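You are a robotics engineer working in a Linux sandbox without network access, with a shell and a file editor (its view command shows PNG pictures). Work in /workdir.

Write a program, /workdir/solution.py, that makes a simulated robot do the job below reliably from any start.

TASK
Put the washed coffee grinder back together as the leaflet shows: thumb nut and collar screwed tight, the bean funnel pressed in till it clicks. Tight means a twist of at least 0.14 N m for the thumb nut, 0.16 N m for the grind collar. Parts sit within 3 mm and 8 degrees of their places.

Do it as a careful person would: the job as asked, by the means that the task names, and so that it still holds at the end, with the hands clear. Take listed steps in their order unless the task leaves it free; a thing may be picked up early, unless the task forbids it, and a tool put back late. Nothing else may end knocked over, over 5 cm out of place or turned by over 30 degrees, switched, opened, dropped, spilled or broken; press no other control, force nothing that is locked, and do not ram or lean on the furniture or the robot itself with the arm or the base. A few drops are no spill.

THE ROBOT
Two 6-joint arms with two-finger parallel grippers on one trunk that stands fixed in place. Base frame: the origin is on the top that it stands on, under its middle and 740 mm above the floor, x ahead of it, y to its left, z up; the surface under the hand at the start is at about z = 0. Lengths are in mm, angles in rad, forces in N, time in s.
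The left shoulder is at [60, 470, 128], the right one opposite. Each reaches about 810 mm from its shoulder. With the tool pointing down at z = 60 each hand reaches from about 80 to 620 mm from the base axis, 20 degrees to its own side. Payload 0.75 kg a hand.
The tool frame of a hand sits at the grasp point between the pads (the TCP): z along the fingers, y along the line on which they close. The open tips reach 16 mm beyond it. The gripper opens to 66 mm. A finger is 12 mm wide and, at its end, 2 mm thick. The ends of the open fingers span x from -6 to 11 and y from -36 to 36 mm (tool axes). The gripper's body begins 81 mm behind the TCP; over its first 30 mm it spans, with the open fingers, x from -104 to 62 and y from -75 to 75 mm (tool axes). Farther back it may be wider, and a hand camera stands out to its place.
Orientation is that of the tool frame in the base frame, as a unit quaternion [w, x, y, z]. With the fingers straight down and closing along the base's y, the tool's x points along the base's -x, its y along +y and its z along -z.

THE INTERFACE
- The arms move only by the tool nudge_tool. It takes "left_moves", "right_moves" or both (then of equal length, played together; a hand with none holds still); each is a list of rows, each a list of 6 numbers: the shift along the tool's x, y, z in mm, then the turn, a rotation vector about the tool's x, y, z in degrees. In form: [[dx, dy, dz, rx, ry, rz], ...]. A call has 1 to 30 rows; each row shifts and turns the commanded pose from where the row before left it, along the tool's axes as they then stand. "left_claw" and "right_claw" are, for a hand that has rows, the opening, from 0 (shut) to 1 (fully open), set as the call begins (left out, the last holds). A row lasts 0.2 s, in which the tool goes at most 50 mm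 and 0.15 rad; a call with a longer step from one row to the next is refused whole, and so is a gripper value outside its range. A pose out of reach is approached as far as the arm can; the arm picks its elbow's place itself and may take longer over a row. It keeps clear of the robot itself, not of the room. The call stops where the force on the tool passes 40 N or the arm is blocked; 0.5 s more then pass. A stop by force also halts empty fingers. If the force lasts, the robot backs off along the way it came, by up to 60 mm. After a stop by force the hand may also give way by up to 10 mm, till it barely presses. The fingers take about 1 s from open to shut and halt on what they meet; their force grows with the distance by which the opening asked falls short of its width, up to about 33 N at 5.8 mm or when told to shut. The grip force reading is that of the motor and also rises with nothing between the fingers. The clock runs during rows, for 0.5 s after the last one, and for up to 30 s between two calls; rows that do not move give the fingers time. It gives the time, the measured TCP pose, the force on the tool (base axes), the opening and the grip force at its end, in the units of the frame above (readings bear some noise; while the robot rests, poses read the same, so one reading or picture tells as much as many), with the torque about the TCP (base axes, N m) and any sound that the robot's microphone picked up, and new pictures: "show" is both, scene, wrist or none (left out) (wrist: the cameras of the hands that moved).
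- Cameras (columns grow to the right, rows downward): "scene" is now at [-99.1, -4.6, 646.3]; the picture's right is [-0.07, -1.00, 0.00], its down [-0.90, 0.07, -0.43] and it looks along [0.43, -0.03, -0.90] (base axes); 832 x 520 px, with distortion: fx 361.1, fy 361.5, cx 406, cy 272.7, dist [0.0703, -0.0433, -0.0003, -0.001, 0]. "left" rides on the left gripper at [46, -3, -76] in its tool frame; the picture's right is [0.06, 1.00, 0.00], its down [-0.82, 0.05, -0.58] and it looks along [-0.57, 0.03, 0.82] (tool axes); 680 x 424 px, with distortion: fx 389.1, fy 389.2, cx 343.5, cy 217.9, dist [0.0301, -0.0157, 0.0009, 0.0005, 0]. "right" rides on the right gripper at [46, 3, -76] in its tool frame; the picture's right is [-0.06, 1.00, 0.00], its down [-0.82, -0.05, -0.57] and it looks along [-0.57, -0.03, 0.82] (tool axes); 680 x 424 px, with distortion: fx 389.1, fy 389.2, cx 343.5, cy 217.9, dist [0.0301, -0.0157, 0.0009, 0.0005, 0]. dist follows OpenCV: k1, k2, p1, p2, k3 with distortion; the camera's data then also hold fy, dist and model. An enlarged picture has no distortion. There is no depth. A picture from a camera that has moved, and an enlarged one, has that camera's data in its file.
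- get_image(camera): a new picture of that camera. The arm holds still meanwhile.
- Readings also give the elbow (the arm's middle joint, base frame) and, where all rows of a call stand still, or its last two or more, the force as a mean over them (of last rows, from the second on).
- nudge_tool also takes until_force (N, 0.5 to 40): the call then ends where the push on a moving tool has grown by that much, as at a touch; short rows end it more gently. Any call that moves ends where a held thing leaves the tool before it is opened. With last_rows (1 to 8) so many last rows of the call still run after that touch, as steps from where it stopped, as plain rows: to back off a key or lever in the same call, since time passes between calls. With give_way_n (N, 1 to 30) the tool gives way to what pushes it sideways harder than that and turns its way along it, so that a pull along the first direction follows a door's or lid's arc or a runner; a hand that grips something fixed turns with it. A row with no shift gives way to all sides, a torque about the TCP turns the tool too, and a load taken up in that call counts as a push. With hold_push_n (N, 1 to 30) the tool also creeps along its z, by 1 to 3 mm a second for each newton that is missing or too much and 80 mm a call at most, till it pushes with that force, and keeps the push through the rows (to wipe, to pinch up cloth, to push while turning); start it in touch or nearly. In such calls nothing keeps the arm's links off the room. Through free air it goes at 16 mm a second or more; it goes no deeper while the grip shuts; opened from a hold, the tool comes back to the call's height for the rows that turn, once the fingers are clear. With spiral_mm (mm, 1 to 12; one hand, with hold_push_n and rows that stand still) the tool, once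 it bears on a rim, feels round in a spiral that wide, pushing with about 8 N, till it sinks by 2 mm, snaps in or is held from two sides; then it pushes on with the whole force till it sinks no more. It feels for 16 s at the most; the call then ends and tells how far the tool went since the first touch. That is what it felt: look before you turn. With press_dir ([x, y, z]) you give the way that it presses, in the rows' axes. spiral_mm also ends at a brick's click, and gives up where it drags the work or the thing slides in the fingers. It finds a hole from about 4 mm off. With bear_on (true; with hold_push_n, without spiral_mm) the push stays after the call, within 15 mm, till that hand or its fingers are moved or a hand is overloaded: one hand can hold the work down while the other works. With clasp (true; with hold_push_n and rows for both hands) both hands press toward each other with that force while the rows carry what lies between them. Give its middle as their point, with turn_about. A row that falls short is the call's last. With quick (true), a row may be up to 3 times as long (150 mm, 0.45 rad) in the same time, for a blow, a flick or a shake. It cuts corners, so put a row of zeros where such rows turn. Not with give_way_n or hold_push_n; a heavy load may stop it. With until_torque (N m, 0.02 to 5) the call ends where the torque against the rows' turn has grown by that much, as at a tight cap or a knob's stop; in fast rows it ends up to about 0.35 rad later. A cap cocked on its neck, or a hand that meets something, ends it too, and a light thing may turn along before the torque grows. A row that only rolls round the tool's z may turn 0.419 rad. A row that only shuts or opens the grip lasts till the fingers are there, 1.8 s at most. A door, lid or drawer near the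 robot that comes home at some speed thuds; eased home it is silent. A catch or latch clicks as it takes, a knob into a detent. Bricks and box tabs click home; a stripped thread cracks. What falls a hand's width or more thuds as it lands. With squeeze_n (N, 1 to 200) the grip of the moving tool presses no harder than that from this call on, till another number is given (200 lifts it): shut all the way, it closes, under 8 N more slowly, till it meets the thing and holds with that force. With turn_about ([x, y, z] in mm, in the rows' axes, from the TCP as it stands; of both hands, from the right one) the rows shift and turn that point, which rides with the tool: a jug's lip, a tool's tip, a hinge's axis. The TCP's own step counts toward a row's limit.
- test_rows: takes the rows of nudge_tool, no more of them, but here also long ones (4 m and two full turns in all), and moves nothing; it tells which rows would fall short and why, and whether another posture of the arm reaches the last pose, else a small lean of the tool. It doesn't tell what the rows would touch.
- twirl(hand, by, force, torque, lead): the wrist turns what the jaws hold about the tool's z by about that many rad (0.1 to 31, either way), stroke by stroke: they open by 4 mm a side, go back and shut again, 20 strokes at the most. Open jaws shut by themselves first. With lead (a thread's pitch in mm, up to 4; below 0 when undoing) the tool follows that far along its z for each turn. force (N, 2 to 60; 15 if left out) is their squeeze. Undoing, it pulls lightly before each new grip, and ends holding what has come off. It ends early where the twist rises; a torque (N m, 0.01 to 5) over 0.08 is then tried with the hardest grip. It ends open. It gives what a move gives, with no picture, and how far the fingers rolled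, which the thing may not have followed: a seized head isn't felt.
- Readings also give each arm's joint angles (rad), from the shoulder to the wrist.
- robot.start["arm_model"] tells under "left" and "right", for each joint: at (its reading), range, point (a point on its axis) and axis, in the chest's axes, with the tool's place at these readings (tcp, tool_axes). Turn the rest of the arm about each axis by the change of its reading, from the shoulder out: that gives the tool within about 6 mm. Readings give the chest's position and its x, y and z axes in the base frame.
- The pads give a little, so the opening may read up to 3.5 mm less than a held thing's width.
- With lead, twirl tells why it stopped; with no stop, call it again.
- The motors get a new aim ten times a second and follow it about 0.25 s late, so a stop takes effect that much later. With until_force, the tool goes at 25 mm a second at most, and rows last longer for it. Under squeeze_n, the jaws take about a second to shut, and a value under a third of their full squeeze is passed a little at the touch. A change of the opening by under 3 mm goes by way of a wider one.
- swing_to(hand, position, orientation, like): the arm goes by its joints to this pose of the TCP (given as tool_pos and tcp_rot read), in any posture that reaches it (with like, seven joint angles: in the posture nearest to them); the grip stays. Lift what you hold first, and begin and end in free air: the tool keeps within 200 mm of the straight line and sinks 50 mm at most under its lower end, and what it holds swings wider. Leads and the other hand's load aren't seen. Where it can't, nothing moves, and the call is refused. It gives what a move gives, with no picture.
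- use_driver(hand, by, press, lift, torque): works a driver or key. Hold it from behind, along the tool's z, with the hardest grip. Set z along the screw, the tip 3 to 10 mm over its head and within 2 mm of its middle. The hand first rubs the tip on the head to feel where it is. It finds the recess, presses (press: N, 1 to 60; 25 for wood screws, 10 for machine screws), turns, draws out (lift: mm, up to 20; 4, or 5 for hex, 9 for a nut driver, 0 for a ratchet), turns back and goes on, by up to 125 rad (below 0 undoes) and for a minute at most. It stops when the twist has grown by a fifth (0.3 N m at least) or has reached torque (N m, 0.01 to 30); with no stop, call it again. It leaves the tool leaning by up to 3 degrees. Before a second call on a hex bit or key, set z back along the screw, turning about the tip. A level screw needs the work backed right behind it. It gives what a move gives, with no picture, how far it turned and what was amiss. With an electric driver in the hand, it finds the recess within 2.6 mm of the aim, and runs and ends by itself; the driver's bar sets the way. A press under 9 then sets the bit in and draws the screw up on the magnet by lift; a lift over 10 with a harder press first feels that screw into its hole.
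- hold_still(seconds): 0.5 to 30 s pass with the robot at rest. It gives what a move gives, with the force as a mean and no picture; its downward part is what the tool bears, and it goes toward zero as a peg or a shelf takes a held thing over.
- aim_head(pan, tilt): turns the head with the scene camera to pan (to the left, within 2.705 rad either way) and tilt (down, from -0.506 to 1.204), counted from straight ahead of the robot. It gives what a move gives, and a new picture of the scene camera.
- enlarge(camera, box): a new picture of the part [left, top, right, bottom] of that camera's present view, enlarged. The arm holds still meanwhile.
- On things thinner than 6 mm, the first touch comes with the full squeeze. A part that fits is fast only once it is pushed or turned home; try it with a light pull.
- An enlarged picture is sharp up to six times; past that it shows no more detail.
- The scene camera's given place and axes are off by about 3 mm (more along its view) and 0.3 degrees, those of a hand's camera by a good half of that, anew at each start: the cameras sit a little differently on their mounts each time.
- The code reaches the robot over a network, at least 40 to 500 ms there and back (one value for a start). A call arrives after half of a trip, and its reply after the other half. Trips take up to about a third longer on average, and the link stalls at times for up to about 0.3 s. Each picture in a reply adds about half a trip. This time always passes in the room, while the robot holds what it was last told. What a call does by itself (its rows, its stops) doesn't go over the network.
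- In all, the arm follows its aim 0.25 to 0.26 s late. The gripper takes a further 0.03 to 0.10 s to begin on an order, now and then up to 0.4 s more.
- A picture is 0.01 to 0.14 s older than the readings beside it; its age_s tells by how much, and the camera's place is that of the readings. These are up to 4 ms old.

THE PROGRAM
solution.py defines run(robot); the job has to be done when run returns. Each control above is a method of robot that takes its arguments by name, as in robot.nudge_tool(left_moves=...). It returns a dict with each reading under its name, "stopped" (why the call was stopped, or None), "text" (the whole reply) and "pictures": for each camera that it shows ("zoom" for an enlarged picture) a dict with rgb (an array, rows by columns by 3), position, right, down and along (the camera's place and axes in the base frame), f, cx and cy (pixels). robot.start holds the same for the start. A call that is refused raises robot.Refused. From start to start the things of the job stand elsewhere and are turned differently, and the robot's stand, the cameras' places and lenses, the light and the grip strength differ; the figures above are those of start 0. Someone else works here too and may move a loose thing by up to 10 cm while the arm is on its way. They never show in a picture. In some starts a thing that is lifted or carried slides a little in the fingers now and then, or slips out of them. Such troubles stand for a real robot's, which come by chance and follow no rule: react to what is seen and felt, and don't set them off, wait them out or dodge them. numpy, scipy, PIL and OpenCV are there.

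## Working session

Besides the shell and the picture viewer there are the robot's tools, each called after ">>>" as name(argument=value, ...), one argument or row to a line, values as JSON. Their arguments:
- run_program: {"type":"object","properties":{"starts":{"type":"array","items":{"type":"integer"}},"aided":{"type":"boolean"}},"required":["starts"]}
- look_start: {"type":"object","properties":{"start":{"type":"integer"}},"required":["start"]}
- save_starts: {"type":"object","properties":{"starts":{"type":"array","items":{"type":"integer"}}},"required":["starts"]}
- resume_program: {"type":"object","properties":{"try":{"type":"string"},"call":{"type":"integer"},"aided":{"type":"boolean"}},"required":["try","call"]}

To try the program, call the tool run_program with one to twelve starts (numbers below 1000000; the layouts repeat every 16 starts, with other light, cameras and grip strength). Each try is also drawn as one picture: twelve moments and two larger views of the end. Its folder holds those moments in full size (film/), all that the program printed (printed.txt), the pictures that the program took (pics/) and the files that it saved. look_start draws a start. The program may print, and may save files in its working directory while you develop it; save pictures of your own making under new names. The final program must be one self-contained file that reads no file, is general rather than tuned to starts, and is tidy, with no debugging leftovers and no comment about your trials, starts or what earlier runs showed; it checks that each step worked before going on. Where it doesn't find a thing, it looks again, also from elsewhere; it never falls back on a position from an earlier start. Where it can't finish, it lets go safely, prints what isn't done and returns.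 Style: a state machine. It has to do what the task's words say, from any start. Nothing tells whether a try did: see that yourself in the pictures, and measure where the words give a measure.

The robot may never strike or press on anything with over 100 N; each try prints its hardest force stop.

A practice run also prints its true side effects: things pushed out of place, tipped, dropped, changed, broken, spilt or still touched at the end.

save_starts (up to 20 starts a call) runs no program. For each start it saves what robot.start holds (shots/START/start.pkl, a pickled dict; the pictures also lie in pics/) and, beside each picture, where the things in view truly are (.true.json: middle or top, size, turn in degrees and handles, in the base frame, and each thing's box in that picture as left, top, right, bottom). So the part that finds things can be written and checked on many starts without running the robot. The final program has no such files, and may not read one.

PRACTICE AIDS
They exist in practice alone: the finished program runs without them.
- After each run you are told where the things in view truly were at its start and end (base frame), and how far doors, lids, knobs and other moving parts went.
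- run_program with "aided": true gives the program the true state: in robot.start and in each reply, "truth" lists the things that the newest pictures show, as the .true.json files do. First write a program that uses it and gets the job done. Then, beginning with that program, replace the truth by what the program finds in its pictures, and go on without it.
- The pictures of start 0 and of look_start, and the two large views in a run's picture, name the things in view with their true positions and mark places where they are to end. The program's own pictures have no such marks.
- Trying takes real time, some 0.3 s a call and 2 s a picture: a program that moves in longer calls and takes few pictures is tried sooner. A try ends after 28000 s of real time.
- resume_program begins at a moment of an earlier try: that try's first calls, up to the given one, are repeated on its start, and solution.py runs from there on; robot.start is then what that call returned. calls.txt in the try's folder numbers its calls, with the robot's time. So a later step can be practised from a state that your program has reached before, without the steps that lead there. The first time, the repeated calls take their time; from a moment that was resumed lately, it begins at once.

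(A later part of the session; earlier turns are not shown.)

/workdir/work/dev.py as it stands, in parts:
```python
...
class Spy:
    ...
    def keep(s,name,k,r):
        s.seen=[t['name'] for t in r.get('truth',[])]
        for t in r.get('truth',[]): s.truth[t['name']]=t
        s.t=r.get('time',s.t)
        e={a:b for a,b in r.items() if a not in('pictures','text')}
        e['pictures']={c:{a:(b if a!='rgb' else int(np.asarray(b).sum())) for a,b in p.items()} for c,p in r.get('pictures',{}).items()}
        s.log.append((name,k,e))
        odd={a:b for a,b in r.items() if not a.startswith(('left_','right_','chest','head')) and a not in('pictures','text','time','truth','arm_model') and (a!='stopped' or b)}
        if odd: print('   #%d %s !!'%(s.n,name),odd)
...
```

>>> run_program(
  starts=[2,9,5],
  aided=true,
)

```text
start 2: the program ran to its end; ended at 677 s after 199 calls; force stops 0; side effects: grinder ring is still touched; picture: runs/008_start2/film.png
truly, at the start (base frame, mm): dosing cup middle [124.0, -65.0, 31.0], turned -116.0 degrees; grounds chute middle [207.0, 467.0, 22.0], turned -85.0 degrees; sweeper wheel middle [51.0, 272.0, 5.0], turned 123.0 degrees; cone burr middle [425.0, 255.0, 11.0], turned -65.0 degrees; ring burr middle [316.0, 248.0, 12.0], turned -150.0 degrees; silicone seal middle [411.0, 386.0, 5.0], turned 34.0 degrees; finger guard middle [241.0, -254.0, 28.0], turned 114.0 degrees; funnel lid middle [471.0, -316.0, 16.0], turned 82.0 degrees; thumb nut middle [148.0, 205.0, 7.0], turned -111.0 degrees; grind collar middle [151.0, 79.0, 27.0], turned 165.0 degrees; bean funnel middle [378.0, -82.0, 40.0], turned 160.0 degrees; grinder body middle [325.0, 90.0, 99.0], turned -90.0 degrees; leaflet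 middle [573.0, 402.0, 133.0], turned -86.0 degrees
truly, at the end (base frame, mm): dosing cup middle [263.0, 91.0, 47.0], turned -164.0 degrees; grounds chute middle [281.0, 95.0, 139.0], turned -93.0 degrees; sweeper wheel middle [360.0, 90.0, 160.0], turned 180.0 degrees; cone burr middle [360.0, 90.0, 175.0], turned -95.0 degrees; ring burr middle [359.0, 92.0, 227.0], turned 91.0 degrees; silicone seal middle [411.0, 386.0, 5.0], turned 34.0 degrees; finger guard middle [241.0, -254.0, 28.0], turned 114.0 degrees; funnel lid middle [471.0, -316.0, 16.0], turned 82.0 degrees; thumb nut middle [360.0, 90.0, 196.0], turned -84.0 degrees; grind collar middle [151.0, 79.0, 27.0], turned 165.0 degrees; bean funnel middle [378.0, -82.0, 40.0], turned 160.0 degrees; grinder body middle [325.0, 90.0, 99.0], turned -90.0 degrees; leaflet middle [573.0, 402.0, 133.0], turned -86.0 degrees
.51 -2.99  0.39 -0.28 -0.01 -0.11]
#186 644s    fit thumb nut OK 0.68 n79 s3 [-0.14  0.27  4.69 -1.33 -0.34  0.02]
#186 644s    seated [  0.1    0.16 190.57] tilt 1.4
#186 644s    TRUTH thumb nut [-0.1  0. ] [189.0, 203.0] yaw -84.0 tilt 0
#186 644s -- choose
#186 644s ===== ring burr left lean 0 rest None
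   #187 nudge_tool !! {"left joints allow a turn about the tool's z of": [1.222, -4.712]}
#187 646s    gap 61.8 -> 61.8 0.2
   #188 nudge_tool !! {"left joints allow a turn about the tool's z of": [4.189, -1.745]}
   #189 nudge_tool !! {"left joints allow a turn about the tool's z of": [4.363, -1.571]}
   #190 nudge_tool !! {"left joints allow a turn about the tool's z of": [4.363, -1.571]}
#190 656s    fit fingers BAD 0.21 n199 s1 [ 0.11  0.02  0.04  0.01  0.   -0.04]
#190 656s    fit ring burr OK 0.80 n113 s2 [-0.92 -4.71 -0.3  -0.39  0.07 -0.08]
#190 656s -- take
   #191 nudge_tool !! {"left joints allow a turn about the tool's z of": [4.538, -1.571]}
   #192 nudge_tool !! {"left joints allow a turn about the tool's z of": [4.538, -1.571]}
#192 659s    fit ring burr OK 0.77 n209 s1 [-0.55 -0.22  0.17  0.17 -0.13  0.07]
   #193 nudge_tool !! {"left joints allow a turn about the tool's z of": [4.538, -1.571]}
   #194 nudge_tool !! {"left joints allow a turn about the tool's z of": [4.538, -1.571]}
   #195 nudge_tool !! {"left joints allow a turn about the tool's z of": [4.538, -1.571]}
#195 665s    gap 0 -> 41.5 33.1
   #196 nudge_tool !! {"left joints allow a turn about the tool's z of": [4.538, -1.571]}
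   #197 nudge_tool !! {"left joints allow a turn about the tool's z of": [4.538, -1.571]}
#197 668s    fit ring burr OK 0.78 n241 s7 [ 0.55 -2.25 -0.03  0.1  -0.1  -0.11]
#197 668s -- carry
   #198 nudge_tool !! {"left joints allow a turn about the tool's z of": [2.618, -3.316]}
#198 675s -- align
   #199 nudge_tool !! {"left joints allow a turn about the tool's z of": [2.618, -3.316]}
#199 676s    fit ring burr BAD 0.20 n241 s0 [ 0.    0.18 -0.02 -0.08 -0.03  0.03]
Traceback (most recent call last):
  File "solution.py", line 1503, in run
    try: job_run(JOB)
         ~~~~~~~^^^^^
  File "solution.py", line 1495, in job_run
    state=state()
  File "solution.py", line 1371, in align
    self.sight()
    ~~~~~~~~~~^^
  File "solution.py", line 1365, in sight
    view = self.look_in_hand()
  File "solution.py", line 1342, in look_in_hand
    raise Trouble("the " + part.name + " is not in the hand")
<run_path>.Trouble: the ring burr is not in the hand

start 9: the program ran to its end; ended at 126 s after 61 calls; force stops 0; side effects: grinder chute is still touched; picture: runs/008_start9/film.png
truly, at the start (base frame, mm): dosing cup middle [195.0, -129.0, 31.0], turned -169.0 degrees; grounds chute middle [181.0, 281.0, 22.0], turned 157.0 degrees; sweeper wheel middle [346.0, 352.0, 5.0], turned 40.0 degrees; cone burr middle [195.0, 390.0, 11.0], turned 105.0 degrees; ring burr middle [260.0, 436.0, 12.0], turned -147.0 degrees; silicone seal middle [272.0, 235.0, 5.0], turned -31.0 degrees; finger guard middle [326.0, -193.0, 28.0], turned -169.0 degrees; funnel lid middle [467.0, -346.0, 16.0], turned -175.0 degrees; thumb nut middle [369.0, 240.0, 7.0], turned 154.0 degrees; grind collar middle [434.0, 360.0, 27.0], turned 44.0 degrees; bean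 funnel middle [489.0, -75.0, 40.0], turned -13.0 degrees; grinder body middle [325.0, 90.0, 99.0], turned -90.0 degrees; leaflet middle [599.0, 390.0, 133.0], turned -90.0 degrees
truly, at the end (base frame, mm): dosing cup middle [263.0, 89.0, 47.0], turned -125.0 degrees; grounds chute middle [281.0, 89.0, 181.0], turned -89.0 degrees; sweeper wheel middle [346.0, 352.0, 5.0], turned 40.0 degrees; cone burr middle [195.0, 390.0, 11.0], turned 105.0 degrees; ring burr middle [260.0, 436.0, 12.0], turned -147.0 degrees; silicone seal middle [272.0, 235.0, 5.0], turned -31.0 degrees; finger guard middle [326.0, -193.0, 28.0], turned -169.0 degrees; funnel lid middle [467.0, -346.0, 16.0], turned -175.0 degrees; thumb nut middle [369.0, 240.0, 7.0], turned 154.0 degrees; grind collar middle [434.0, 360.0, 27.0], turned 44.0 degrees; bean funnel middle [489.0, -75.0, 40.0], turned -13.0 degrees; grinder body middle [325.0, 90.0, 99.0], turned -90.0 degrees; leaflet middle [599.0, 390.0, 133.0], turned -90.0 degrees
ft joints allow a turn about the tool's z of": [3.84, -2.094]}
#49 101s    fit grinder body OK 0.78 n420 s1 [-0.24  0.   -0.55  0.03  0.02 -0.02]
#49 101s    fit dosing cup OK 0.70 n236 s3 [0.63 0.73 1.81 0.48 0.09 0.02]
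#49 101s    seated [ 0.23 -0.77 15.81] tilt 0.5
#49 101s    TRUTH dosing cup [ 1.2 -1. ] [16.0, 78.0] yaw -125.0 tilt 0
#49 101s -- choose
#49 101s ===== grounds chute left lean 8 rest None
   #50 nudge_tool !! {"left joints allow a turn about the tool's z of": [3.84, -2.094]}
#50 102s    gap 41.8 -> 42.0 0.0
   #51 nudge_tool !! {"left joints allow a turn about the tool's z of": [1.92, -4.014]}
   #52 nudge_tool !! {"left joints allow a turn about the tool's z of": [1.92, -4.014]}
#52 107s    fit fingers BAD 0.19 n204 s0 [-0.1  -0.03 -0.04  0.   -0.02  0.02]
#52 107s    fit grounds chute OK 0.68 n91 s0 [-0.7  -0.68 -0.09 -0.06  0.04 -0.04]
#52 107s -- take
   #53 nudge_tool !! {"left joints allow a turn about the tool's z of": [1.92, -4.189]}
   #54 nudge_tool !! {"left joints allow a turn about the tool's z of": [1.92, -4.189]}
#54 110s    fit grounds chute OK 0.75 n136 s3 [-0.32  0.94 -1.62 -0.12 -0.17  0.13]
   #55 nudge_tool !! {"left joints allow a turn about the tool's z of": [1.92, -4.189]}
   #56 nudge_tool !! {"left joints allow a turn about the tool's z of": [1.745, -4.189]}
   #57 nudge_tool !! {"left joints allow a turn about the tool's z of": [1.745, -4.189]}
#57 116s    gap 0 -> 22.8 32.4
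   #58 nudge_tool !! {"left joints allow a turn about the tool's z of": [1.92, -4.189]}
   #59 nudge_tool !! {"left joints allow a turn about the tool's z of": [1.92, -4.189]}
#59 119s    fit grounds chute OK 0.72 n151 s2 [-1.48  0.28  0.2   0.54  0.06 -0.81]
#59 119s -- carry
   #60 nudge_tool !! {"left joints allow a turn about the tool's z of": [4.189, -1.92]}
#60 125s -- align
   #61 nudge_tool !! {"left joints allow a turn about the tool's z of": [4.189, -1.92]}
#61 126s    fit grounds chute BAD 0.31 n155 s4 [ 0.68  0.08 -0.   -0.04  0.34  0.19]
Traceback (most recent call last):
  File "solution.py", line 1503, in run
    try: job_run(JOB)
         ~~~~~~~^^^^^
  File "solution.py", line 1495, in job_run
    state=state()
  File "solution.py", line 1371, in align
    self.sight()
    ~~~~~~~~~~^^
  File "solution.py", line 1365, in sight
    view = self.look_in_hand()
  File "solution.py", line 1342, in look_in_hand
    raise Trouble("the " + part.name + " is not in the hand")
<run_path>.Trouble: the grounds chute is not in the hand

start 5: the program ran to its end; ended at 89 s after 51 calls; force stops 0; side effects: none; picture: runs/008_start5/film.png
truly, at the start (base frame, mm): dosing cup middle [237.0, -198.0, 31.0], turned 173.0 degrees; grounds chute middle [62.0, 93.0, 22.0], turned -110.0 degrees; sweeper wheel middle [386.0, 349.0, 5.0], turned 84.0 degrees; cone burr middle [231.0, 163.0, 11.0], turned -90.0 degrees; ring burr middle [273.0, 360.0, 12.0], turned -95.0 degrees; silicone seal middle [264.0, 436.0, 5.0], turned -64.0 degrees; finger guard middle [167.0, -294.0, 28.0], turned -40.0 degrees; funnel lid middle [413.0, -288.0, 16.0], turned 124.0 degrees; thumb nut middle [136.0, 358.0, 7.0], turned 17.0 degrees; grind collar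 middle [289.0, 241.0, 27.0], turned 92.0 degrees; bean funnel middle [358.0, -116.0, 40.0], turned -89.0 degrees; grinder body middle [275.0, 40.0, 99.0], turned -90.0 degrees; leaflet middle [533.0, 333.0, 133.0], turned -89.0 degrees
truly, at the end (base frame, mm): dosing cup middle [212.0, 40.0, 47.0], turned 135.0 degrees; grounds chute middle [103.0, 20.0, 22.0], turned -115.0 degrees; sweeper wheel middle [386.0, 349.0, 5.0], turned 84.0 degrees; finger guard middle [167.0, -294.0, 28.0], turned -40.0 degrees; funnel lid middle [413.0, -288.0, 16.0], turned 124.0 degrees; thumb nut middle [136.0, 358.0, 7.0], turned 17.0 degrees; grind collar middle [289.0, 241.0, 27.0], turned 92.0 degrees; bean funnel middle [358.0, -116.0, 40.0], turned -89.0 degrees; grinder body middle [275.0, 40.0, 99.0], turned -90.0 degrees
03]
   #41 nudge_tool !! {"right joints allow a turn about the tool's z of": [1.745, -4.189]}
#41 63s    aligned [ 0.15  0.1  27.32]
#41 63s -- insert
   #42 nudge_tool !! {"right joints allow a turn about the tool's z of": [1.745, -4.189]}
#42 64s    push [ 0.59  0.85 27.01] miss [0.59 0.41 5.68] F [-0.4, -0.3, 2.7] gap 57.1
   #43 nudge_tool !! {"right joints allow a turn about the tool's z of": [1.745, -4.189]}
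#43 68s    push [ 0.9   1.12 23.84] miss [0.84 0.63 5.51] F [-0.2, -2.9, 1.4] gap 57.1
#43 68s -- blocked
#43 68s BLOCKED [ 0.9   1.12 23.84]
   #44 nudge_tool !! {"right joints allow a turn about the tool's z of": [1.745, -4.189]}
#44 69s    fit dosing cup OK 0.77 n342 s1 [ 0.32  0.06  0.02 -0.02  0.07  0.  ]
#44 69s    fit grinder body OK 0.88 n270 s0 [ 0.04 -0.17  0.14 -0.    0.    0.02]
#44 69s    TRUTH dosing cup [1.2 1. ] [23.0, 86.0] yaw 135.0 tilt 1
#44 69s now [ 0.64  1.31 23.56]
#44 69s -- let_go
   #45 nudge_tool !! {"right joints allow a turn about the tool's z of": [1.745, -4.189]}
#45 70s    gap 65 -> 65.1 0.0
   #46 nudge_tool !! {"right joints allow a turn about the tool's z of": [1.745, -4.189]}
#46 73s -- check
   #47 nudge_tool !! {"right joints allow a turn about the tool's z of": [1.745, -4.189]}
#47 73s    fit grinder body OK 0.84 n347 s0 [-0.12  0.11 -0.33 -0.03 -0.   -0.  ]
#47 73s    fit dosing cup OK 0.77 n208 s2 [ 0.21  0.69  2.27 -0.15 -0.12  0.01]
#47 73s    seated [-0.47 -0.28 16.22] tilt 0.2
#47 73s    TRUTH dosing cup [0.2 0. ] [16.0, 78.0] yaw 135.0 tilt 0
#47 73s -- choose
   #48 nudge_tool !! {"right joints allow a turn about the tool's z of": [2.967, -2.967]}
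#48 81s ===== grounds chute left lean 8 rest None
   #49 nudge_tool !! {"left joints allow a turn about the tool's z of": [2.967, -2.967]}
#49 82s    gap 41.8 -> 41.9 0.0
   #50 nudge_tool !! {"left joints allow a turn about the tool's z of": [1.047, -5.061]}
   #51 nudge_tool !! {"left joints allow a turn about the tool's z of": [1.047, -5.061]}
#51 89s    fit fingers BAD 0.06 n206 s0 [ 0.01  0.01  0.    0.   -0.   -0.  ]
#51 89s    fit grounds chute BAD 0.04 n39 s0 [ 1.06  0.32  0.31  0.04 -0.13 -0.03]
Traceback (most recent call last):
  File "solution.py", line 1503, in run
    try: job_run(JOB)
         ~~~~~~~^^^^^
  File "solution.py", line 1495, in job_run
    state=state()
  File "solution.py", line 1302, in approach
    raise Trouble("the " + part.name + " is not where it was seen")
<run_path>.Trouble: the grounds chute is not where it was seen
```

```bash
cd /workdir; sed -i "s/ and a not in('pictures','text','time','truth','arm_model')/ and 'allow a turn' not in a and a not in('pictures','text','time','truth','arm_model')/" work/dev.py; grep -v "nudge_tool !! {\"[a-z]* joints allow a turn about the tool's z of\": \[[-0-9., ]*\]}" runs/008_start2/printed.txt | cut -c1-260 | head -230
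```

```text
#0 0s -- survey_truth
   #1 get_image !! {'taken': ''}
#4 10s -- calibrate
#6 15s    fit fingers OK 0.89 n198 s5 [ 3.15 -1.81 -1.15  0.03  0.03  0.19]
#6 15s    fit grinder body OK 0.77 n567 s3 [ -1.59 -15.72   3.66  -1.68  -1.01  -1.9 ]
#7 17s    gap 36 -> 36.0 0.1
#9 21s    fit fingers OK 0.78 n202 s14 [ 0.22  0.8   0.12  0.14  0.05 -0.01]
#9 21s    fit grinder body OK 0.81 n478 s1 [ 0.1   0.96 -0.46 -0.01 -0.05  0.08]
#10 22s    gap 36 -> 36.0 0.0
#13 33s    fit fingers OK 0.94 n199 s4 [-0.1   1.01 -3.34 -0.06 -0.    0.03]
#13 33s    fit grinder body OK 0.74 n584 s0 [-6.33  5.74  2.71  0.97  0.99  0.79]
#14 35s    gap 36 -> 36.0 0.1
#16 38s    fit fingers OK 0.83 n204 s3 [ 0.08  0.38  0.01  0.04  0.03 -0.01]
#16 38s    fit grinder body OK 0.79 n392 s0 [-0.32  0.26 -0.07  0.    0.03 -0.05]
#17 40s    gap 36 -> 36.0 0.1
#17 40s left dq [-12.98   8.31 -12.19  -0.61  37.82  22.96] cam [-3.22  1.37  1.05 -0.16 -0.05 -0.2 ]
#17 40s right dq [  8.08   2.08   1.21 -26.13   4.8   10.75] cam [ 0.05 -1.21  3.32  0.02 -0.02 -0.03]
#17 40s -- choose
#17 40s ===== dosing cup right lean 24 rest None
#18 42s    gap 66.0 -> 66.1 0.0
#20 47s    fit fingers OK 0.73 n198 s5 [-0.07 -0.3  -0.06 -0.03 -0.02  0.19]
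#20 47s    fit dosing cup OK 0.79 n94 s0 [ 1.9   0.72 -0.19  0.03 -0.    0.04]
#20 47s -- take
#22 50s    fit dosing cup OK 0.85 n238 s1 [ 0.4  -0.09  0.29  0.13  0.2   0.24]
#25 56s    gap 0 -> 57.1 32.4
#27 59s    fit dosing cup OK 0.82 n308 s0 [ 0.32  0.43 -0.01  0.03 -0.12 -0.03]
#27 59s -- carry
#28 63s -- align
#29 64s    fit dosing cup OK 0.78 n308 s4 [ 0.35 -0.68 -0.13  0.19 -0.01  0.02]
#29 64s    fit grinder body OK 0.81 n352 s0 [-0.44 -0.23 -0.9  -0.03  0.04 -0.  ]
#34 72s    fit dosing cup OK 0.79 n308 s0 [ 0.12  0.02  0.04 -0.1  -0.11  0.  ]
#34 72s    fit grinder body OK 0.83 n327 s0 [-0.11 -0.16  0.19 -0.01 -0.    0.  ]
#35 74s    aligned [ 0.03 -0.03 27.43]
#35 74s -- insert
#36 77s    push [ 0.16  0.37 23.13] miss [0.08 0.18 1.7 ] F [0.6, 2.3, 2.2] gap 57.1
#37 80s    push [ 0.88  0.09 18.93] miss [ 0.51 -0.23  1.79] F [0.7, 2.5, 3.3] gap 57.1
#38 83s    push [-0.09  0.63 16.  ] miss [-0.2   0.31  2.49] F [-2.5, -12.3, 0.6] gap 57.1
#39 86s    push [ 0.28  1.17 15.74] miss [-0.12  0.86  5.23] F [-3.5, -11.5, 2.8] gap 57.1
#39 86s -- blocked
#39 86s BLOCKED [ 0.28  1.17 15.74]
#40 88s    fit dosing cup OK 0.78 n308 s3 [ 0.34  0.1   0.02  0.19 -0.62  0.  ]
#40 88s    fit grinder body OK 0.83 n304 s0 [-0.21 -0.13 -0.06  0.02  0.05 -0.02]
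#40 88s    TRUTH dosing cup [0.2 1. ] [16.0, 78.0] yaw -164.0 tilt 0
#40 88s now [ 0.16  1.11 15.76]
#40 88s -- let_go
#41 90s    gap 65 -> 65.0 0.0
#42 93s -- check
#43 94s    fit grinder body OK 0.80 n416 s0 [ 0.27  0.17  0.01  0.02 -0.05  0.02]
#43 94s    fit dosing cup OK 0.79 n261 s3 [-0.46 -0.86  1.97  0.18  0.01 -0.02]
#43 94s    seated [ 0.15  0.81 15.97] tilt 0.2
#43 94s    TRUTH dosing cup [0.2 1. ] [16.0, 78.0] yaw -164.0 tilt 0
#43 94s -- choose
#44 102s ===== grounds chute left lean 0 rest None
#45 104s    gap 41.8 -> 42.0 0.1
#47 107s    fit fingers BAD 0.36 n202 s4 [-0.01  0.24 -0.    0.06 -0.   -0.16]
#47 107s    fit grounds chute OK 0.83 n96 s2 [-2.63 -4.07 -0.57 -0.39  0.22  0.2 ]
#47 107s -- take
#49 110s    fit grounds chute OK 0.80 n154 s3 [-0.45 -0.57  1.21  0.06 -0.15  0.14]
#52 116s    gap 0 -> 23.2 33.5
#54 120s    fit grounds chute OK 0.74 n121 s3 [-1.1  -0.69  0.89 -0.23 -0.09 -0.26]
#54 120s -- carry
#55 125s -- align
#56 126s    fit grounds chute OK 0.69 n120 s0 [-0.13  0.06  0.13  0.16  0.02  0.11]
#56 126s    fit grinder body OK 0.81 n281 s2 [ 0.9  -1.44 -2.4  -0.21 -0.04  0.14]
#67 149s    fit grounds chute OK 0.51 n122 s1 [-0.12 -0.19  0.17  0.41  0.06 -0.03]
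#67 149s    fit grinder body OK 0.86 n109 s0 [-0.09 -0.14 -0.18 -0.03  0.01 -0.1 ]
#75 164s    aligned [ -2.25  -1.03 131.57]
#75 164s -- insert
#76 167s    push [ -2.13  -2.05 129.44] miss [-2.09 -1.9   3.88] F [-3.7, -1.9, 3.8] gap 23.2
#77 170s    push [ -2.09  -2.44 125.58] miss [-2.09 -2.2   3.02] F [-3.7, -1.3, 2.1] gap 23.2
#78 174s    push [ -1.95  -2.99 123.54] miss [-2.01 -2.7   3.97] F [-4.8, 0.8, 2.9] gap 23.2
#79 177s    push [ -1.91  -3.67 122.99] miss [-2.07 -3.18  6.43] F [-2.6, -4.6, 12.2] gap 23.2
#79 177s -- blocked
#79 177s BLOCKED [ -1.91  -3.67 122.99]
#80 178s    fit grounds chute OK 0.47 n122 s1 [-0.07 -0.22  0.11  0.17  0.05  0.07]
#80 178s    fit grinder body OK 0.81 n116 s0 [ 0.01  0.23  0.01  0.02 -0.01 -0.04]
#80 178s    TRUTH grounds chute [-3. -4.] [119.0, 174.0] yaw -90.0 tilt 12
#80 178s now [ -2.08  -3.94 123.11]
#80 178s -- let_go
#81 180s    gap 30.8 -> 31.3 0.2
#82 183s -- check
#83 184s    fit grinder body OK 0.68 n488 s1 [ 0.   -0.15  0.32 -0.13 -0.12 -0.1 ]
#83 184s    fit grounds chute BAD 0.18 n81 s0 [ 0.06  0.06  0.71 -0.31  0.46 -1.18]
#83 184s    seated [ 0.   0.  99.3] tilt 0.0
#83 184s    TRUTH grounds chute [-1.  5.] [109.0, 170.0] yaw -93.0 tilt 29
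#83 184s -- choose
#83 184s ===== sweeper wheel left lean 0 rest None
#84 187s    gap 60.1 -> 60.0 0.0
#86 192s    fit fingers BAD 0.18 n203 s2 [ 0.14 -0.25 -0.07  0.   -0.    0.04]
#86 192s    fit sweeper wheel OK 0.93 n172 s8 [-1.33  7.92  2.63  0.73  0.29 -0.22]
#86 192s -- take
#88 196s    fit sweeper wheel OK 0.88 n302 s1 [ 0.39  0.69 -0.07 -0.16 -0.02 -0.15]
#91 201s    gap 0 -> 41.2 32.2
#93 204s    fit sweeper wheel OK 0.86 n324 s1 [ 0.65  0.42 -0.05 -0.38 -0.1   0.13]
#93 204s -- carry
#94 210s -- align
#95 211s    fit sweeper wheel OK 0.89 n326 s15 [ 0.7  -1.26 -0.06  0.03  0.02 -0.07]
#95 211s    fit grinder body OK 0.56 n212 s1 [ 0.58  3.62 -2.3   0.48  0.09 -0.05]
#98 216s    fit sweeper wheel OK 0.90 n326 s2 [ 0.37 -0.43 -0.11 -0.01 -0.06  0.  ]
#98 216s    fit grinder body OK 0.58 n240 s0 [ 0.02  0.21 -0.22  0.   -0.04  0.02]
#102 223s    aligned [ -0.29   0.07 201.08]
#102 223s -- insert
#103 225s    push [  0.59   0.58 194.4 ] miss [ 0.58  0.57 -0.68] F [10.2, -12.4, 5.2] gap 41.2
#104 226s    push [  0.68   0.11 187.27] miss [ 0.69  0.09 -1.13] F [10.0, -13.1, 4.1] gap 41.2
#105 229s    push [ -0.04  -0.24 180.49] miss [-0.01 -0.24 -0.78] F [9.6, -12.3, 5.2] gap 41.2
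#106 231s    push [ -0.01  -0.25 176.3 ] miss [-0.01 -0.23 -0.2 ] F [9.1, -11.9, 4.5] gap 41.2
#106 231s -- let_go
#107 232s    gap 49.1 -> 49.3 0.0
#108 234s -- check
#109 235s    fit grinder body OK 0.75 n311 s0 [ 0.31 -0.09 -0.14 -0.04 -0.04 -0.01]
#109 235s    fit sweeper wheel OK 0.73 n197 s0 [ 0.14 -0.1   1.07  0.26  0.07  0.06]
#109 235s    seated [ -0.11   0.07 156.04] tilt 0.3
#109 235s    TRUTH sweeper wheel [-0.1  0. ] [155.0, 164.0] yaw -180.0 tilt 0
#109 235s -- choose
#109 235s ===== cone burr left lean 0 rest None
#110 237s    gap 46.6 -> 46.1 0.0
#112 243s    fit fingers OK 0.85 n202 s3 [ 0.12 -0.31 -0.07 -0.03  0.03  0.07]
#112 243s    fit cone burr OK 0.71 n43 s2 [-4.   -2.11 -1.05 -0.17  0.28  0.12]
#112 243s -- take
#114 246s    fit cone burr OK 0.61 n91 s0 [ 0.18  0.04  0.33  0.02 -0.04  0.07]
#117 251s    gap 0 -> 27.5 32.6
#119 254s    fit cone burr OK 0.51 n110 s0 [ 0.09 -0.09  0.39 -0.01 -0.37  0.04]
#119 254s -- carry
#120 259s -- align
#121 260s    fit cone burr OK 0.48 n113 s2 [ 0.26 -0.53  0.08 -0.05  0.14  0.04]
#121 260s    fit grinder body OK 0.76 n195 s1 [ 0.7  -1.89  0.57 -0.17 -0.21  0.02]
#124 265s    fit cone burr OK 0.57 n113 s0 [ 0.14 -0.06  0.15  0.04  0.08  0.04]
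#124 265s    fit grinder body OK 0.80 n210 s0 [ 0.15 -0.07 -0.1   0.06 -0.04  0.02]
#132 278s    aligned [ -0.12   0.1  201.51]
#132 278s -- insert
#133 280s    push [  0.82   0.43 195.19] miss [ 0.83  0.39 -0.34] F [10.5, -13.5, 4.2] gap 27.5
#134 283s    push [  1.33   0.31 187.45] miss [ 1.35  0.27 -1.74] F [11.2, -13.4, 2.8] gap 27.5
#135 286s    push [  0.37  -0.68 180.1 ] miss [ 0.44 -0.71 -1.36] F [9.3, -12.9, 3.6] gap 27.5
#136 288s    push [  0.37  -0.27 173.  ] miss [ 0.42 -0.32 -1.11] F [9.7, -14.5, 3.9] gap 27.5
#136 288s -- let_go
#137 290s    gap 35.6 -> 35.4 0.1
#138 292s -- check
#139 293s    fit grinder body OK 0.81 n278 s0 [ 0.21 -0.02  0.1   0.04 -0.02  0.07]
#139 293s    fit cone burr OK 0.69 n71 s0 [ 0.13  0.15  0.52 -0.04 -0.21  0.07]
#139 293s    seated [  0.12  -0.1  164.53] tilt 0.2
#139 293s    TRUTH cone burr [-0.1  0. ] [164.0, 186.0] yaw -88.0 tilt 0
#139 293s -- choose
#139 293s ===== thumb nut left lean 0 rest None
#140 295s    gap 43.0 -> 42.6 0.0
#142 301s    fit fingers BAD 0.20 n202 s0 [ 0.02 -0.02  0.01 -0.    0.    0.  ]
#142 301s    fit thumb nut OK 0.66 n44 s2 [ 2.98 -2.14  0.36 -0.1  -0.2  -0.01]
#142 301s -- take
#144 304s    fit thumb nut OK 0.70 n81 s1 [-0.27 -0.24  1.25  0.12 -0.16  0.02]
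#151 316s    gap 0 -> 23.8 33.0
#153 319s    fit thumb nut OK 0.78 n84 s1 [-0.31 -1.    0.55 -0.27  0.08 -0.03]
#153 319s -- carry
#154 324s -- align
#155 325s    fit thumb nut OK 0.64 n94 s6 [-0.82  0.4  -0.08 -0.15 -0.1   0.01]
#155 325s    fit grinder body OK 0.67 n167 s2 [ 1.1   3.99 -2.83  0.65 -0.01  0.04]
#158 330s    fit thumb nut OK 0.58 n88 s1 [-0.46 -0.09 -0.02  0.   -0.04 -0.  ]
#158 330s    fit grinder body OK 0.81 n170 s1 [-0.17  0.1  -0.17 -0.07  0.09  0.07]
#162 337s    aligned [  0.36  -0.12 200.55]
#162 337s -- insert
#163 339s    push [ -0.53   0.28 194.09] miss [-0.49  0.25 -0.47] F [7.0, -10.4, 2.5] gap 24.1
#164 340s    push [ -0.53   0.27 194.1 ] miss [-0.54  0.31  2.6 ] F [7.1, -8.4, 4.0] gap 24.1
#165 342s    push [ -0.37   0.25 193.82] miss [-0.49  0.44  5.36] F [-5.8, 7.7, 3.4] gap 23.8
#165 342s -- blocked
#165 342s BLOCKED [ -0.37   0.25 193.82]
#166 344s    fit thumb nut OK 0.68 n86 s1 [-0.27  0.1   0.21 -0.06 -0.04  0.  ]
#166 344s    fit grinder body OK 0.83 n179 s1 [ 0.16  0.15 -0.18 -0.05  0.06  0.05]
#166 344s    TRUTH thumb nut [-0.1  0. ] [192.0, 206.0] yaw -59.0 tilt 0
#166 344s now [ -0.7    0.31 194.16]
#166 344s -- screw
#167 345s    fit thumb nut OK 0.71 n86 s0 [-0.07 -0.06  0.16 -0.01  0.06 -0.  ]
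#167 345s    fit grinder body OK 0.83 n179 s0 [ 0.01 -0.04 -0.04 -0.03  0.03  0.01]
#167 345s    TRUTH thumb nut [-0.1  0. ] [192.0, 206.0] yaw -59.0 tilt 0
#167 345s before twirl [ -0.85   0.36 194.37]
   #168 twirl !! {'fingers rolled': 3.002, 'strokes': 2}
#168 354s , -1.4, 0.4] | right_mean force: [0.1, 0.03, -0.05] | right_moment: [-0.01, 0.03, -0.01] | right_finger_gap: 65.0 | right_gripper_force: 0.1 | right_joint angles: [-0.286, -0.513, 0.0, 1.817, 0.047, 1.813, -0.084] | right_elbow: [-31.9, -443.1, 419.1
#169 355s    TRUTH thumb nut [-0.1  0. ] [192.0, 206.0] yaw 129.0 tilt 0
#169 355s [  1.85  -0.05 191.12] [ 0.92  0.44  1.03 -0.    1.64 -2.37] 38.3
   #170 twirl !! {'fingers rolled': 3.002, 'strokes': 6}
#170 415s , -0.8, 0.0] | right_mean force: [-0.05, 0.23, 0.06] | right_moment: [-0.01, 0.02, 0.01] | right_finger_gap: 65.0 | right_gripper_force: 0.1 | right_joint angles: [-0.286, -0.513, 0.0, 1.817, 0.047, 1.813, -0.084] | right_elbow: [-31.9, -443.1, 419.1
#171 416s    TRUTH thumb nut [-0.1  0. ] [191.0, 205.0] yaw -112.0 tilt 0
#171 416s [  0.7   -1.3  194.69] [ 0.92  0.45  1.    0.    1.67 -2.25] 57.7
   #172 twirl !! {'fingers rolled': 3.002, 'strokes': 4}
#172 454s , -0.1, 0.3] | right_mean force: [0.21, -0.42, 0.01] | right_moment: [-0.01, -0.02, 0.0] | right_finger_gap: 65.0 | right_gripper_force: 0.0 | right_joint angles: [-0.286, -0.513, 0.0, 1.817, 0.047, 1.813, -0.084] | right_elbow: [-31.9, -443.1, 419.1
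#173 455s    TRUTH thumb nut [-0.1  0. ] [191.0, 205.0] yaw 80.0 tilt 0
#173 455s [  4.41  -1.05 196.87] [ 0.91  0.46  0.97  0.    1.69 -2.09] 35.7
   #174 twirl !! {'fingers rolled': 3.002, 'strokes': 5}
#174 498s [0.6, -0.2, 0.3] | right_mean force: [0.12, 0.1, -0.18] | right_moment: [0.0, 0.0, 0.01] | right_finger_gap: 65.0 | right_gripper_force: 0.0 | right_joint angles: [-0.286, -0.513, 0.0, 1.817, 0.047, 1.813, -0.084] | right_elbow: [-31.9, -443.1, 419.1
#175 499s    TRUTH thumb nut [-0.1  0. ] [190.0, 204.0] yaw -86.0 tilt 0
#175 499s [  4.58   0.32 193.87] [ 0.91  0.46  0.98 -0.    1.68 -1.9 ] 55.7
   #176 twirl !! {'stopped': 'the arm has no room for the strokes', 'fingers rolled': 2.321, 'strokes': 5}
#176 545s -0.7] | right_moment: [-0.03, -0.02, 0.0] | right_finger_gap: 65.0 | right_gripper_force: 0.0 | right_joint angles: [-0.286, -0.513, 0.0, 1.817, 0.047, 1.813, -0.084] | right_elbow: [-31.9, -443.1, 419.1] | chest position: [-0.1, -0.1, 128.0] | chest
#177 546s    TRUTH thumb nut [-0.1  0. ] [190.0, 204.0] yaw 140.0 tilt 0
#177 546s [  3.54  -2.3  186.47] [ 0.92  0.46  1.01 -0.01  1.66 -2.58] 22.3
   #178 twirl !! {'stopped': 'the arm has no room for the strokes', 'fingers rolled': 0.122, 'strokes': 4}
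#178 577s 6, 1.0] | right_moment: [0.02, 0.0, 0.04] | right_finger_gap: 65.0 | right_gripper_force: 0.1 | right_joint angles: [-0.286, -0.513, 0.0, 1.817, 0.047, 1.813, -0.084] | right_elbow: [-31.9, -443.1, 419.1] | chest position: [-0.1, -0.1, 128.0] | chest
#179 578s    TRUTH thumb nut [-0.1  0. ] [190.0, 204.0] yaw 136.0 tilt 0
#179 578s [  4.53  -2.3  181.41] [ 0.91  0.46  1.03 -0.    1.64 -2.47] 23.2
   #180 twirl !! {'stopped': 'the arm has no room for the strokes', 'fingers rolled': 0.75, 'strokes': 3}
#180 610s , 0.07] | right_moment: [0.01, 0.0, -0.01] | right_finger_gap: 65.0 | right_gripper_force: 0.0 | right_joint angles: [-0.286, -0.513, 0.0, 1.817, 0.047, 1.813, -0.084] | right_elbow: [-31.9, -443.1, 419.1] | chest position: [-0.1, -0.1, 128.0] | ches
#181 612s    TRUTH thumb nut [-0.1  0. ] [190.0, 204.0] yaw 93.0 tilt 0
#181 612s [  2.9   -3.27 179.74] [ 0.91  0.46  1.03 -0.    1.64 -2.87] 23.2
   #182 twirl !! {'fingers rolled': 3.002, 'strokes': 3}
#182 637s 7, -1.1, 0.0] | right_mean force: [0.05, 0.01, 0.15] | right_moment: [-0.03, 0.02, 0.01] | right_finger_gap: 65.0 | right_gripper_force: 0.1 | right_joint angles: [-0.286, -0.513, 0.0, 1.817, 0.047, 1.813, -0.084] | right_elbow: [-31.9, -443.1, 419.1
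#183 638s    TRUTH thumb nut [-0.1  0. ] [189.0, 203.0] yaw -84.0 tilt 0
#183 638s [  3.9    0.52 181.62] [ 0.92  0.46  1.03 -0.01  1.64 -1.79] 36.8
#183 638s -- let_go
#184 640s    gap 32 -> 31.6 0.1
#185 642s -- check
#186 644s    fit grinder body OK 0.69 n191 s2 [-2.51 -2.99  0.39 -0.28 -0.01 -0.11]
#186 644s    fit thumb nut OK 0.68 n79 s3 [-0.14  0.27  4.69 -1.33 -0.34  0.02]
#186 644s    seated [  0.1    0.16 190.57] tilt 1.4
#186 644s    TRUTH thumb nut [-0.1  0. ] [189.0, 203.0] yaw -84.0 tilt 0
#186 644s -- choose
#186 644s ===== ring burr left lean 0 rest None
#187 646s    gap 61.8 -> 61.8 0.2
#190 656s    fit fingers BAD 0.21 n199 s1 [ 0.11  0.02  0.04  0.01  0.   -0.04]
#190 656s    fit ring burr OK 0.80 n113 s2 [-0.92 -4.71 -0.3  -0.39  0.07 -0.08]
#190 656s -- take
#192 659s    fit ring burr OK 0.77 n209 s1 [-0.55 -0.22  0.17  0.17 -0.13  0.07]
#195 665s    gap 0 -> 41.5 33.1
#197 668s    fit ring burr OK 0.78 n241 s7 [ 0.55 -2.25 -0.03  0.1  -0.1  -0.11]
#197 668s -- carry
#198 675s -- align
#199 676s    fit ring burr BAD 0.20 n241 s0 [ 0.    0.18 -0.02 -0.08 -0.03  0.03]
Traceback (most recent call last):
  File "solution.py", line 1503, in run
    try: job_run(JOB)
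         ~~~~~~~^^^^^
  File "solution.py", line 1495, in job_run
    state=state()
  File "solution.py", line 1371, in align
```

View /workdir/runs/008_start2/film.png

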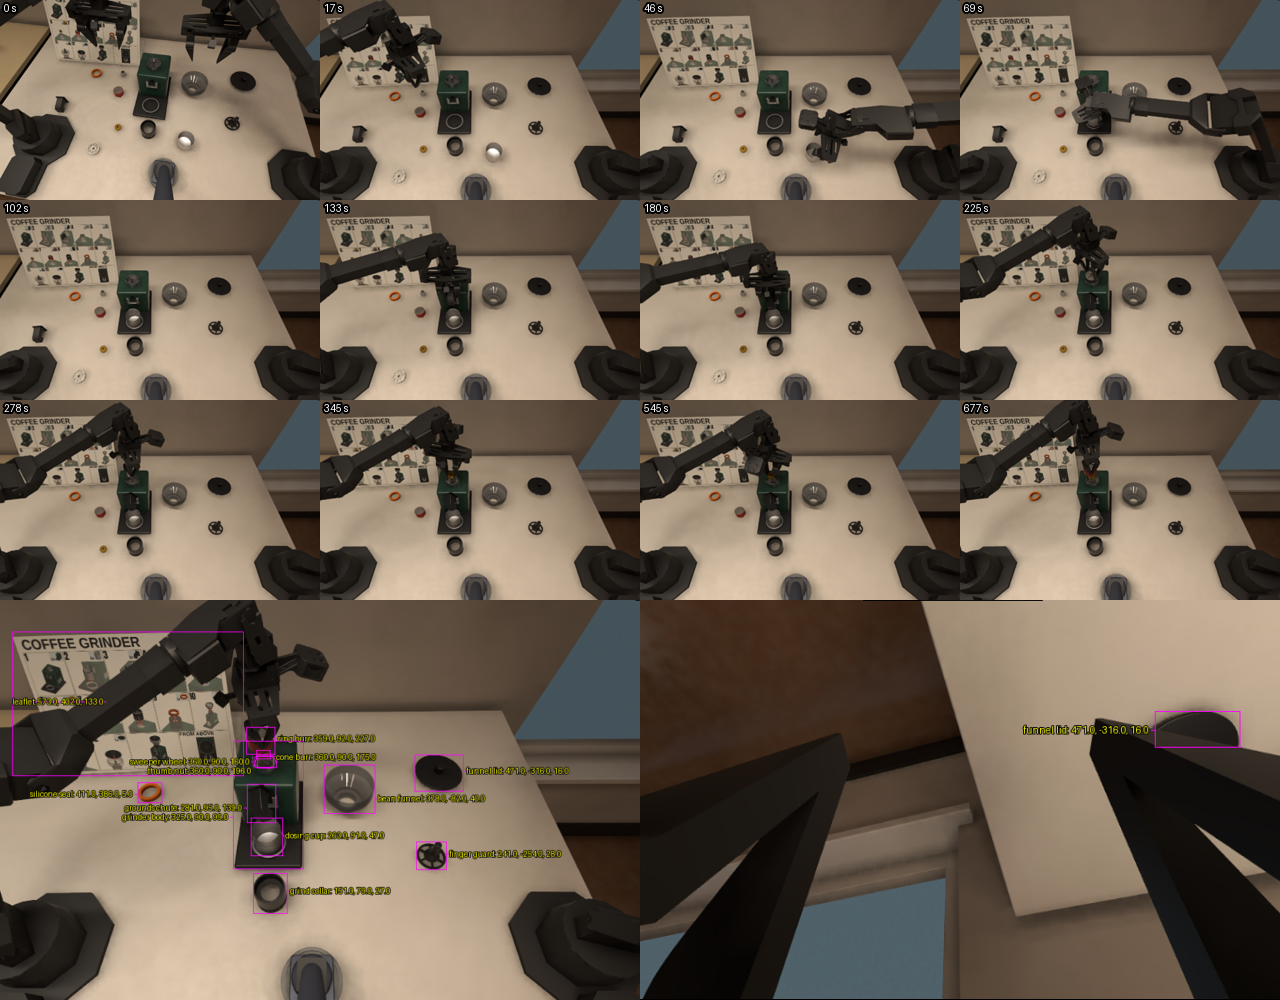

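```bash
cd /workdir && ls src work runs && wc -l src/*.py && cat build.sh
```

```text
runs:
002_start0
003_start5
004_start11
004_start9
005_start5
006_start0
006_start5
007_start1
007_start2
008_start2
008_start5
008_start9

src:
a_geom.py
b_shapes.py
c_fit.py
d_models.py
e_belief.py
f_arm.py
g_rig.py
h_plan.py
j_job.py

work:
Pbody.pkl
Pbody2.pkl
an3.py
an4.py
an5.py
an6.py
ba.py
base.py
chk1.py
chk2.py
dat.py
dev.py
e1.py
e2.py
e3.py
fitbody.py
fitbody2.py
fitbody3.py
fitbody4.py
fitfinger.py
fitfinger2.py
fitfinger3.py
fitparts.py
m1.png
m2.png
mont.py
o1
o2
plan1.py
plan2.py
plot.py
vis.py
x1.py
x2.py
x3.py
   90 src/a_geom.py
  186 src/b_shapes.py
  203 src/c_fit.py
  161 src/d_models.py
   68 src/e_belief.py
  104 src/f_arm.py
  179 src/g_rig.py
  213 src/h_plan.py
  210 src/j_job.py
 1414 total
#!/bin/bash
cd /workdir; cat src/[a-z]_*.py > solution.py
for f in "$@"; do cat work/$f.py >> solution.py; done
python -m py_compile solution.py
```

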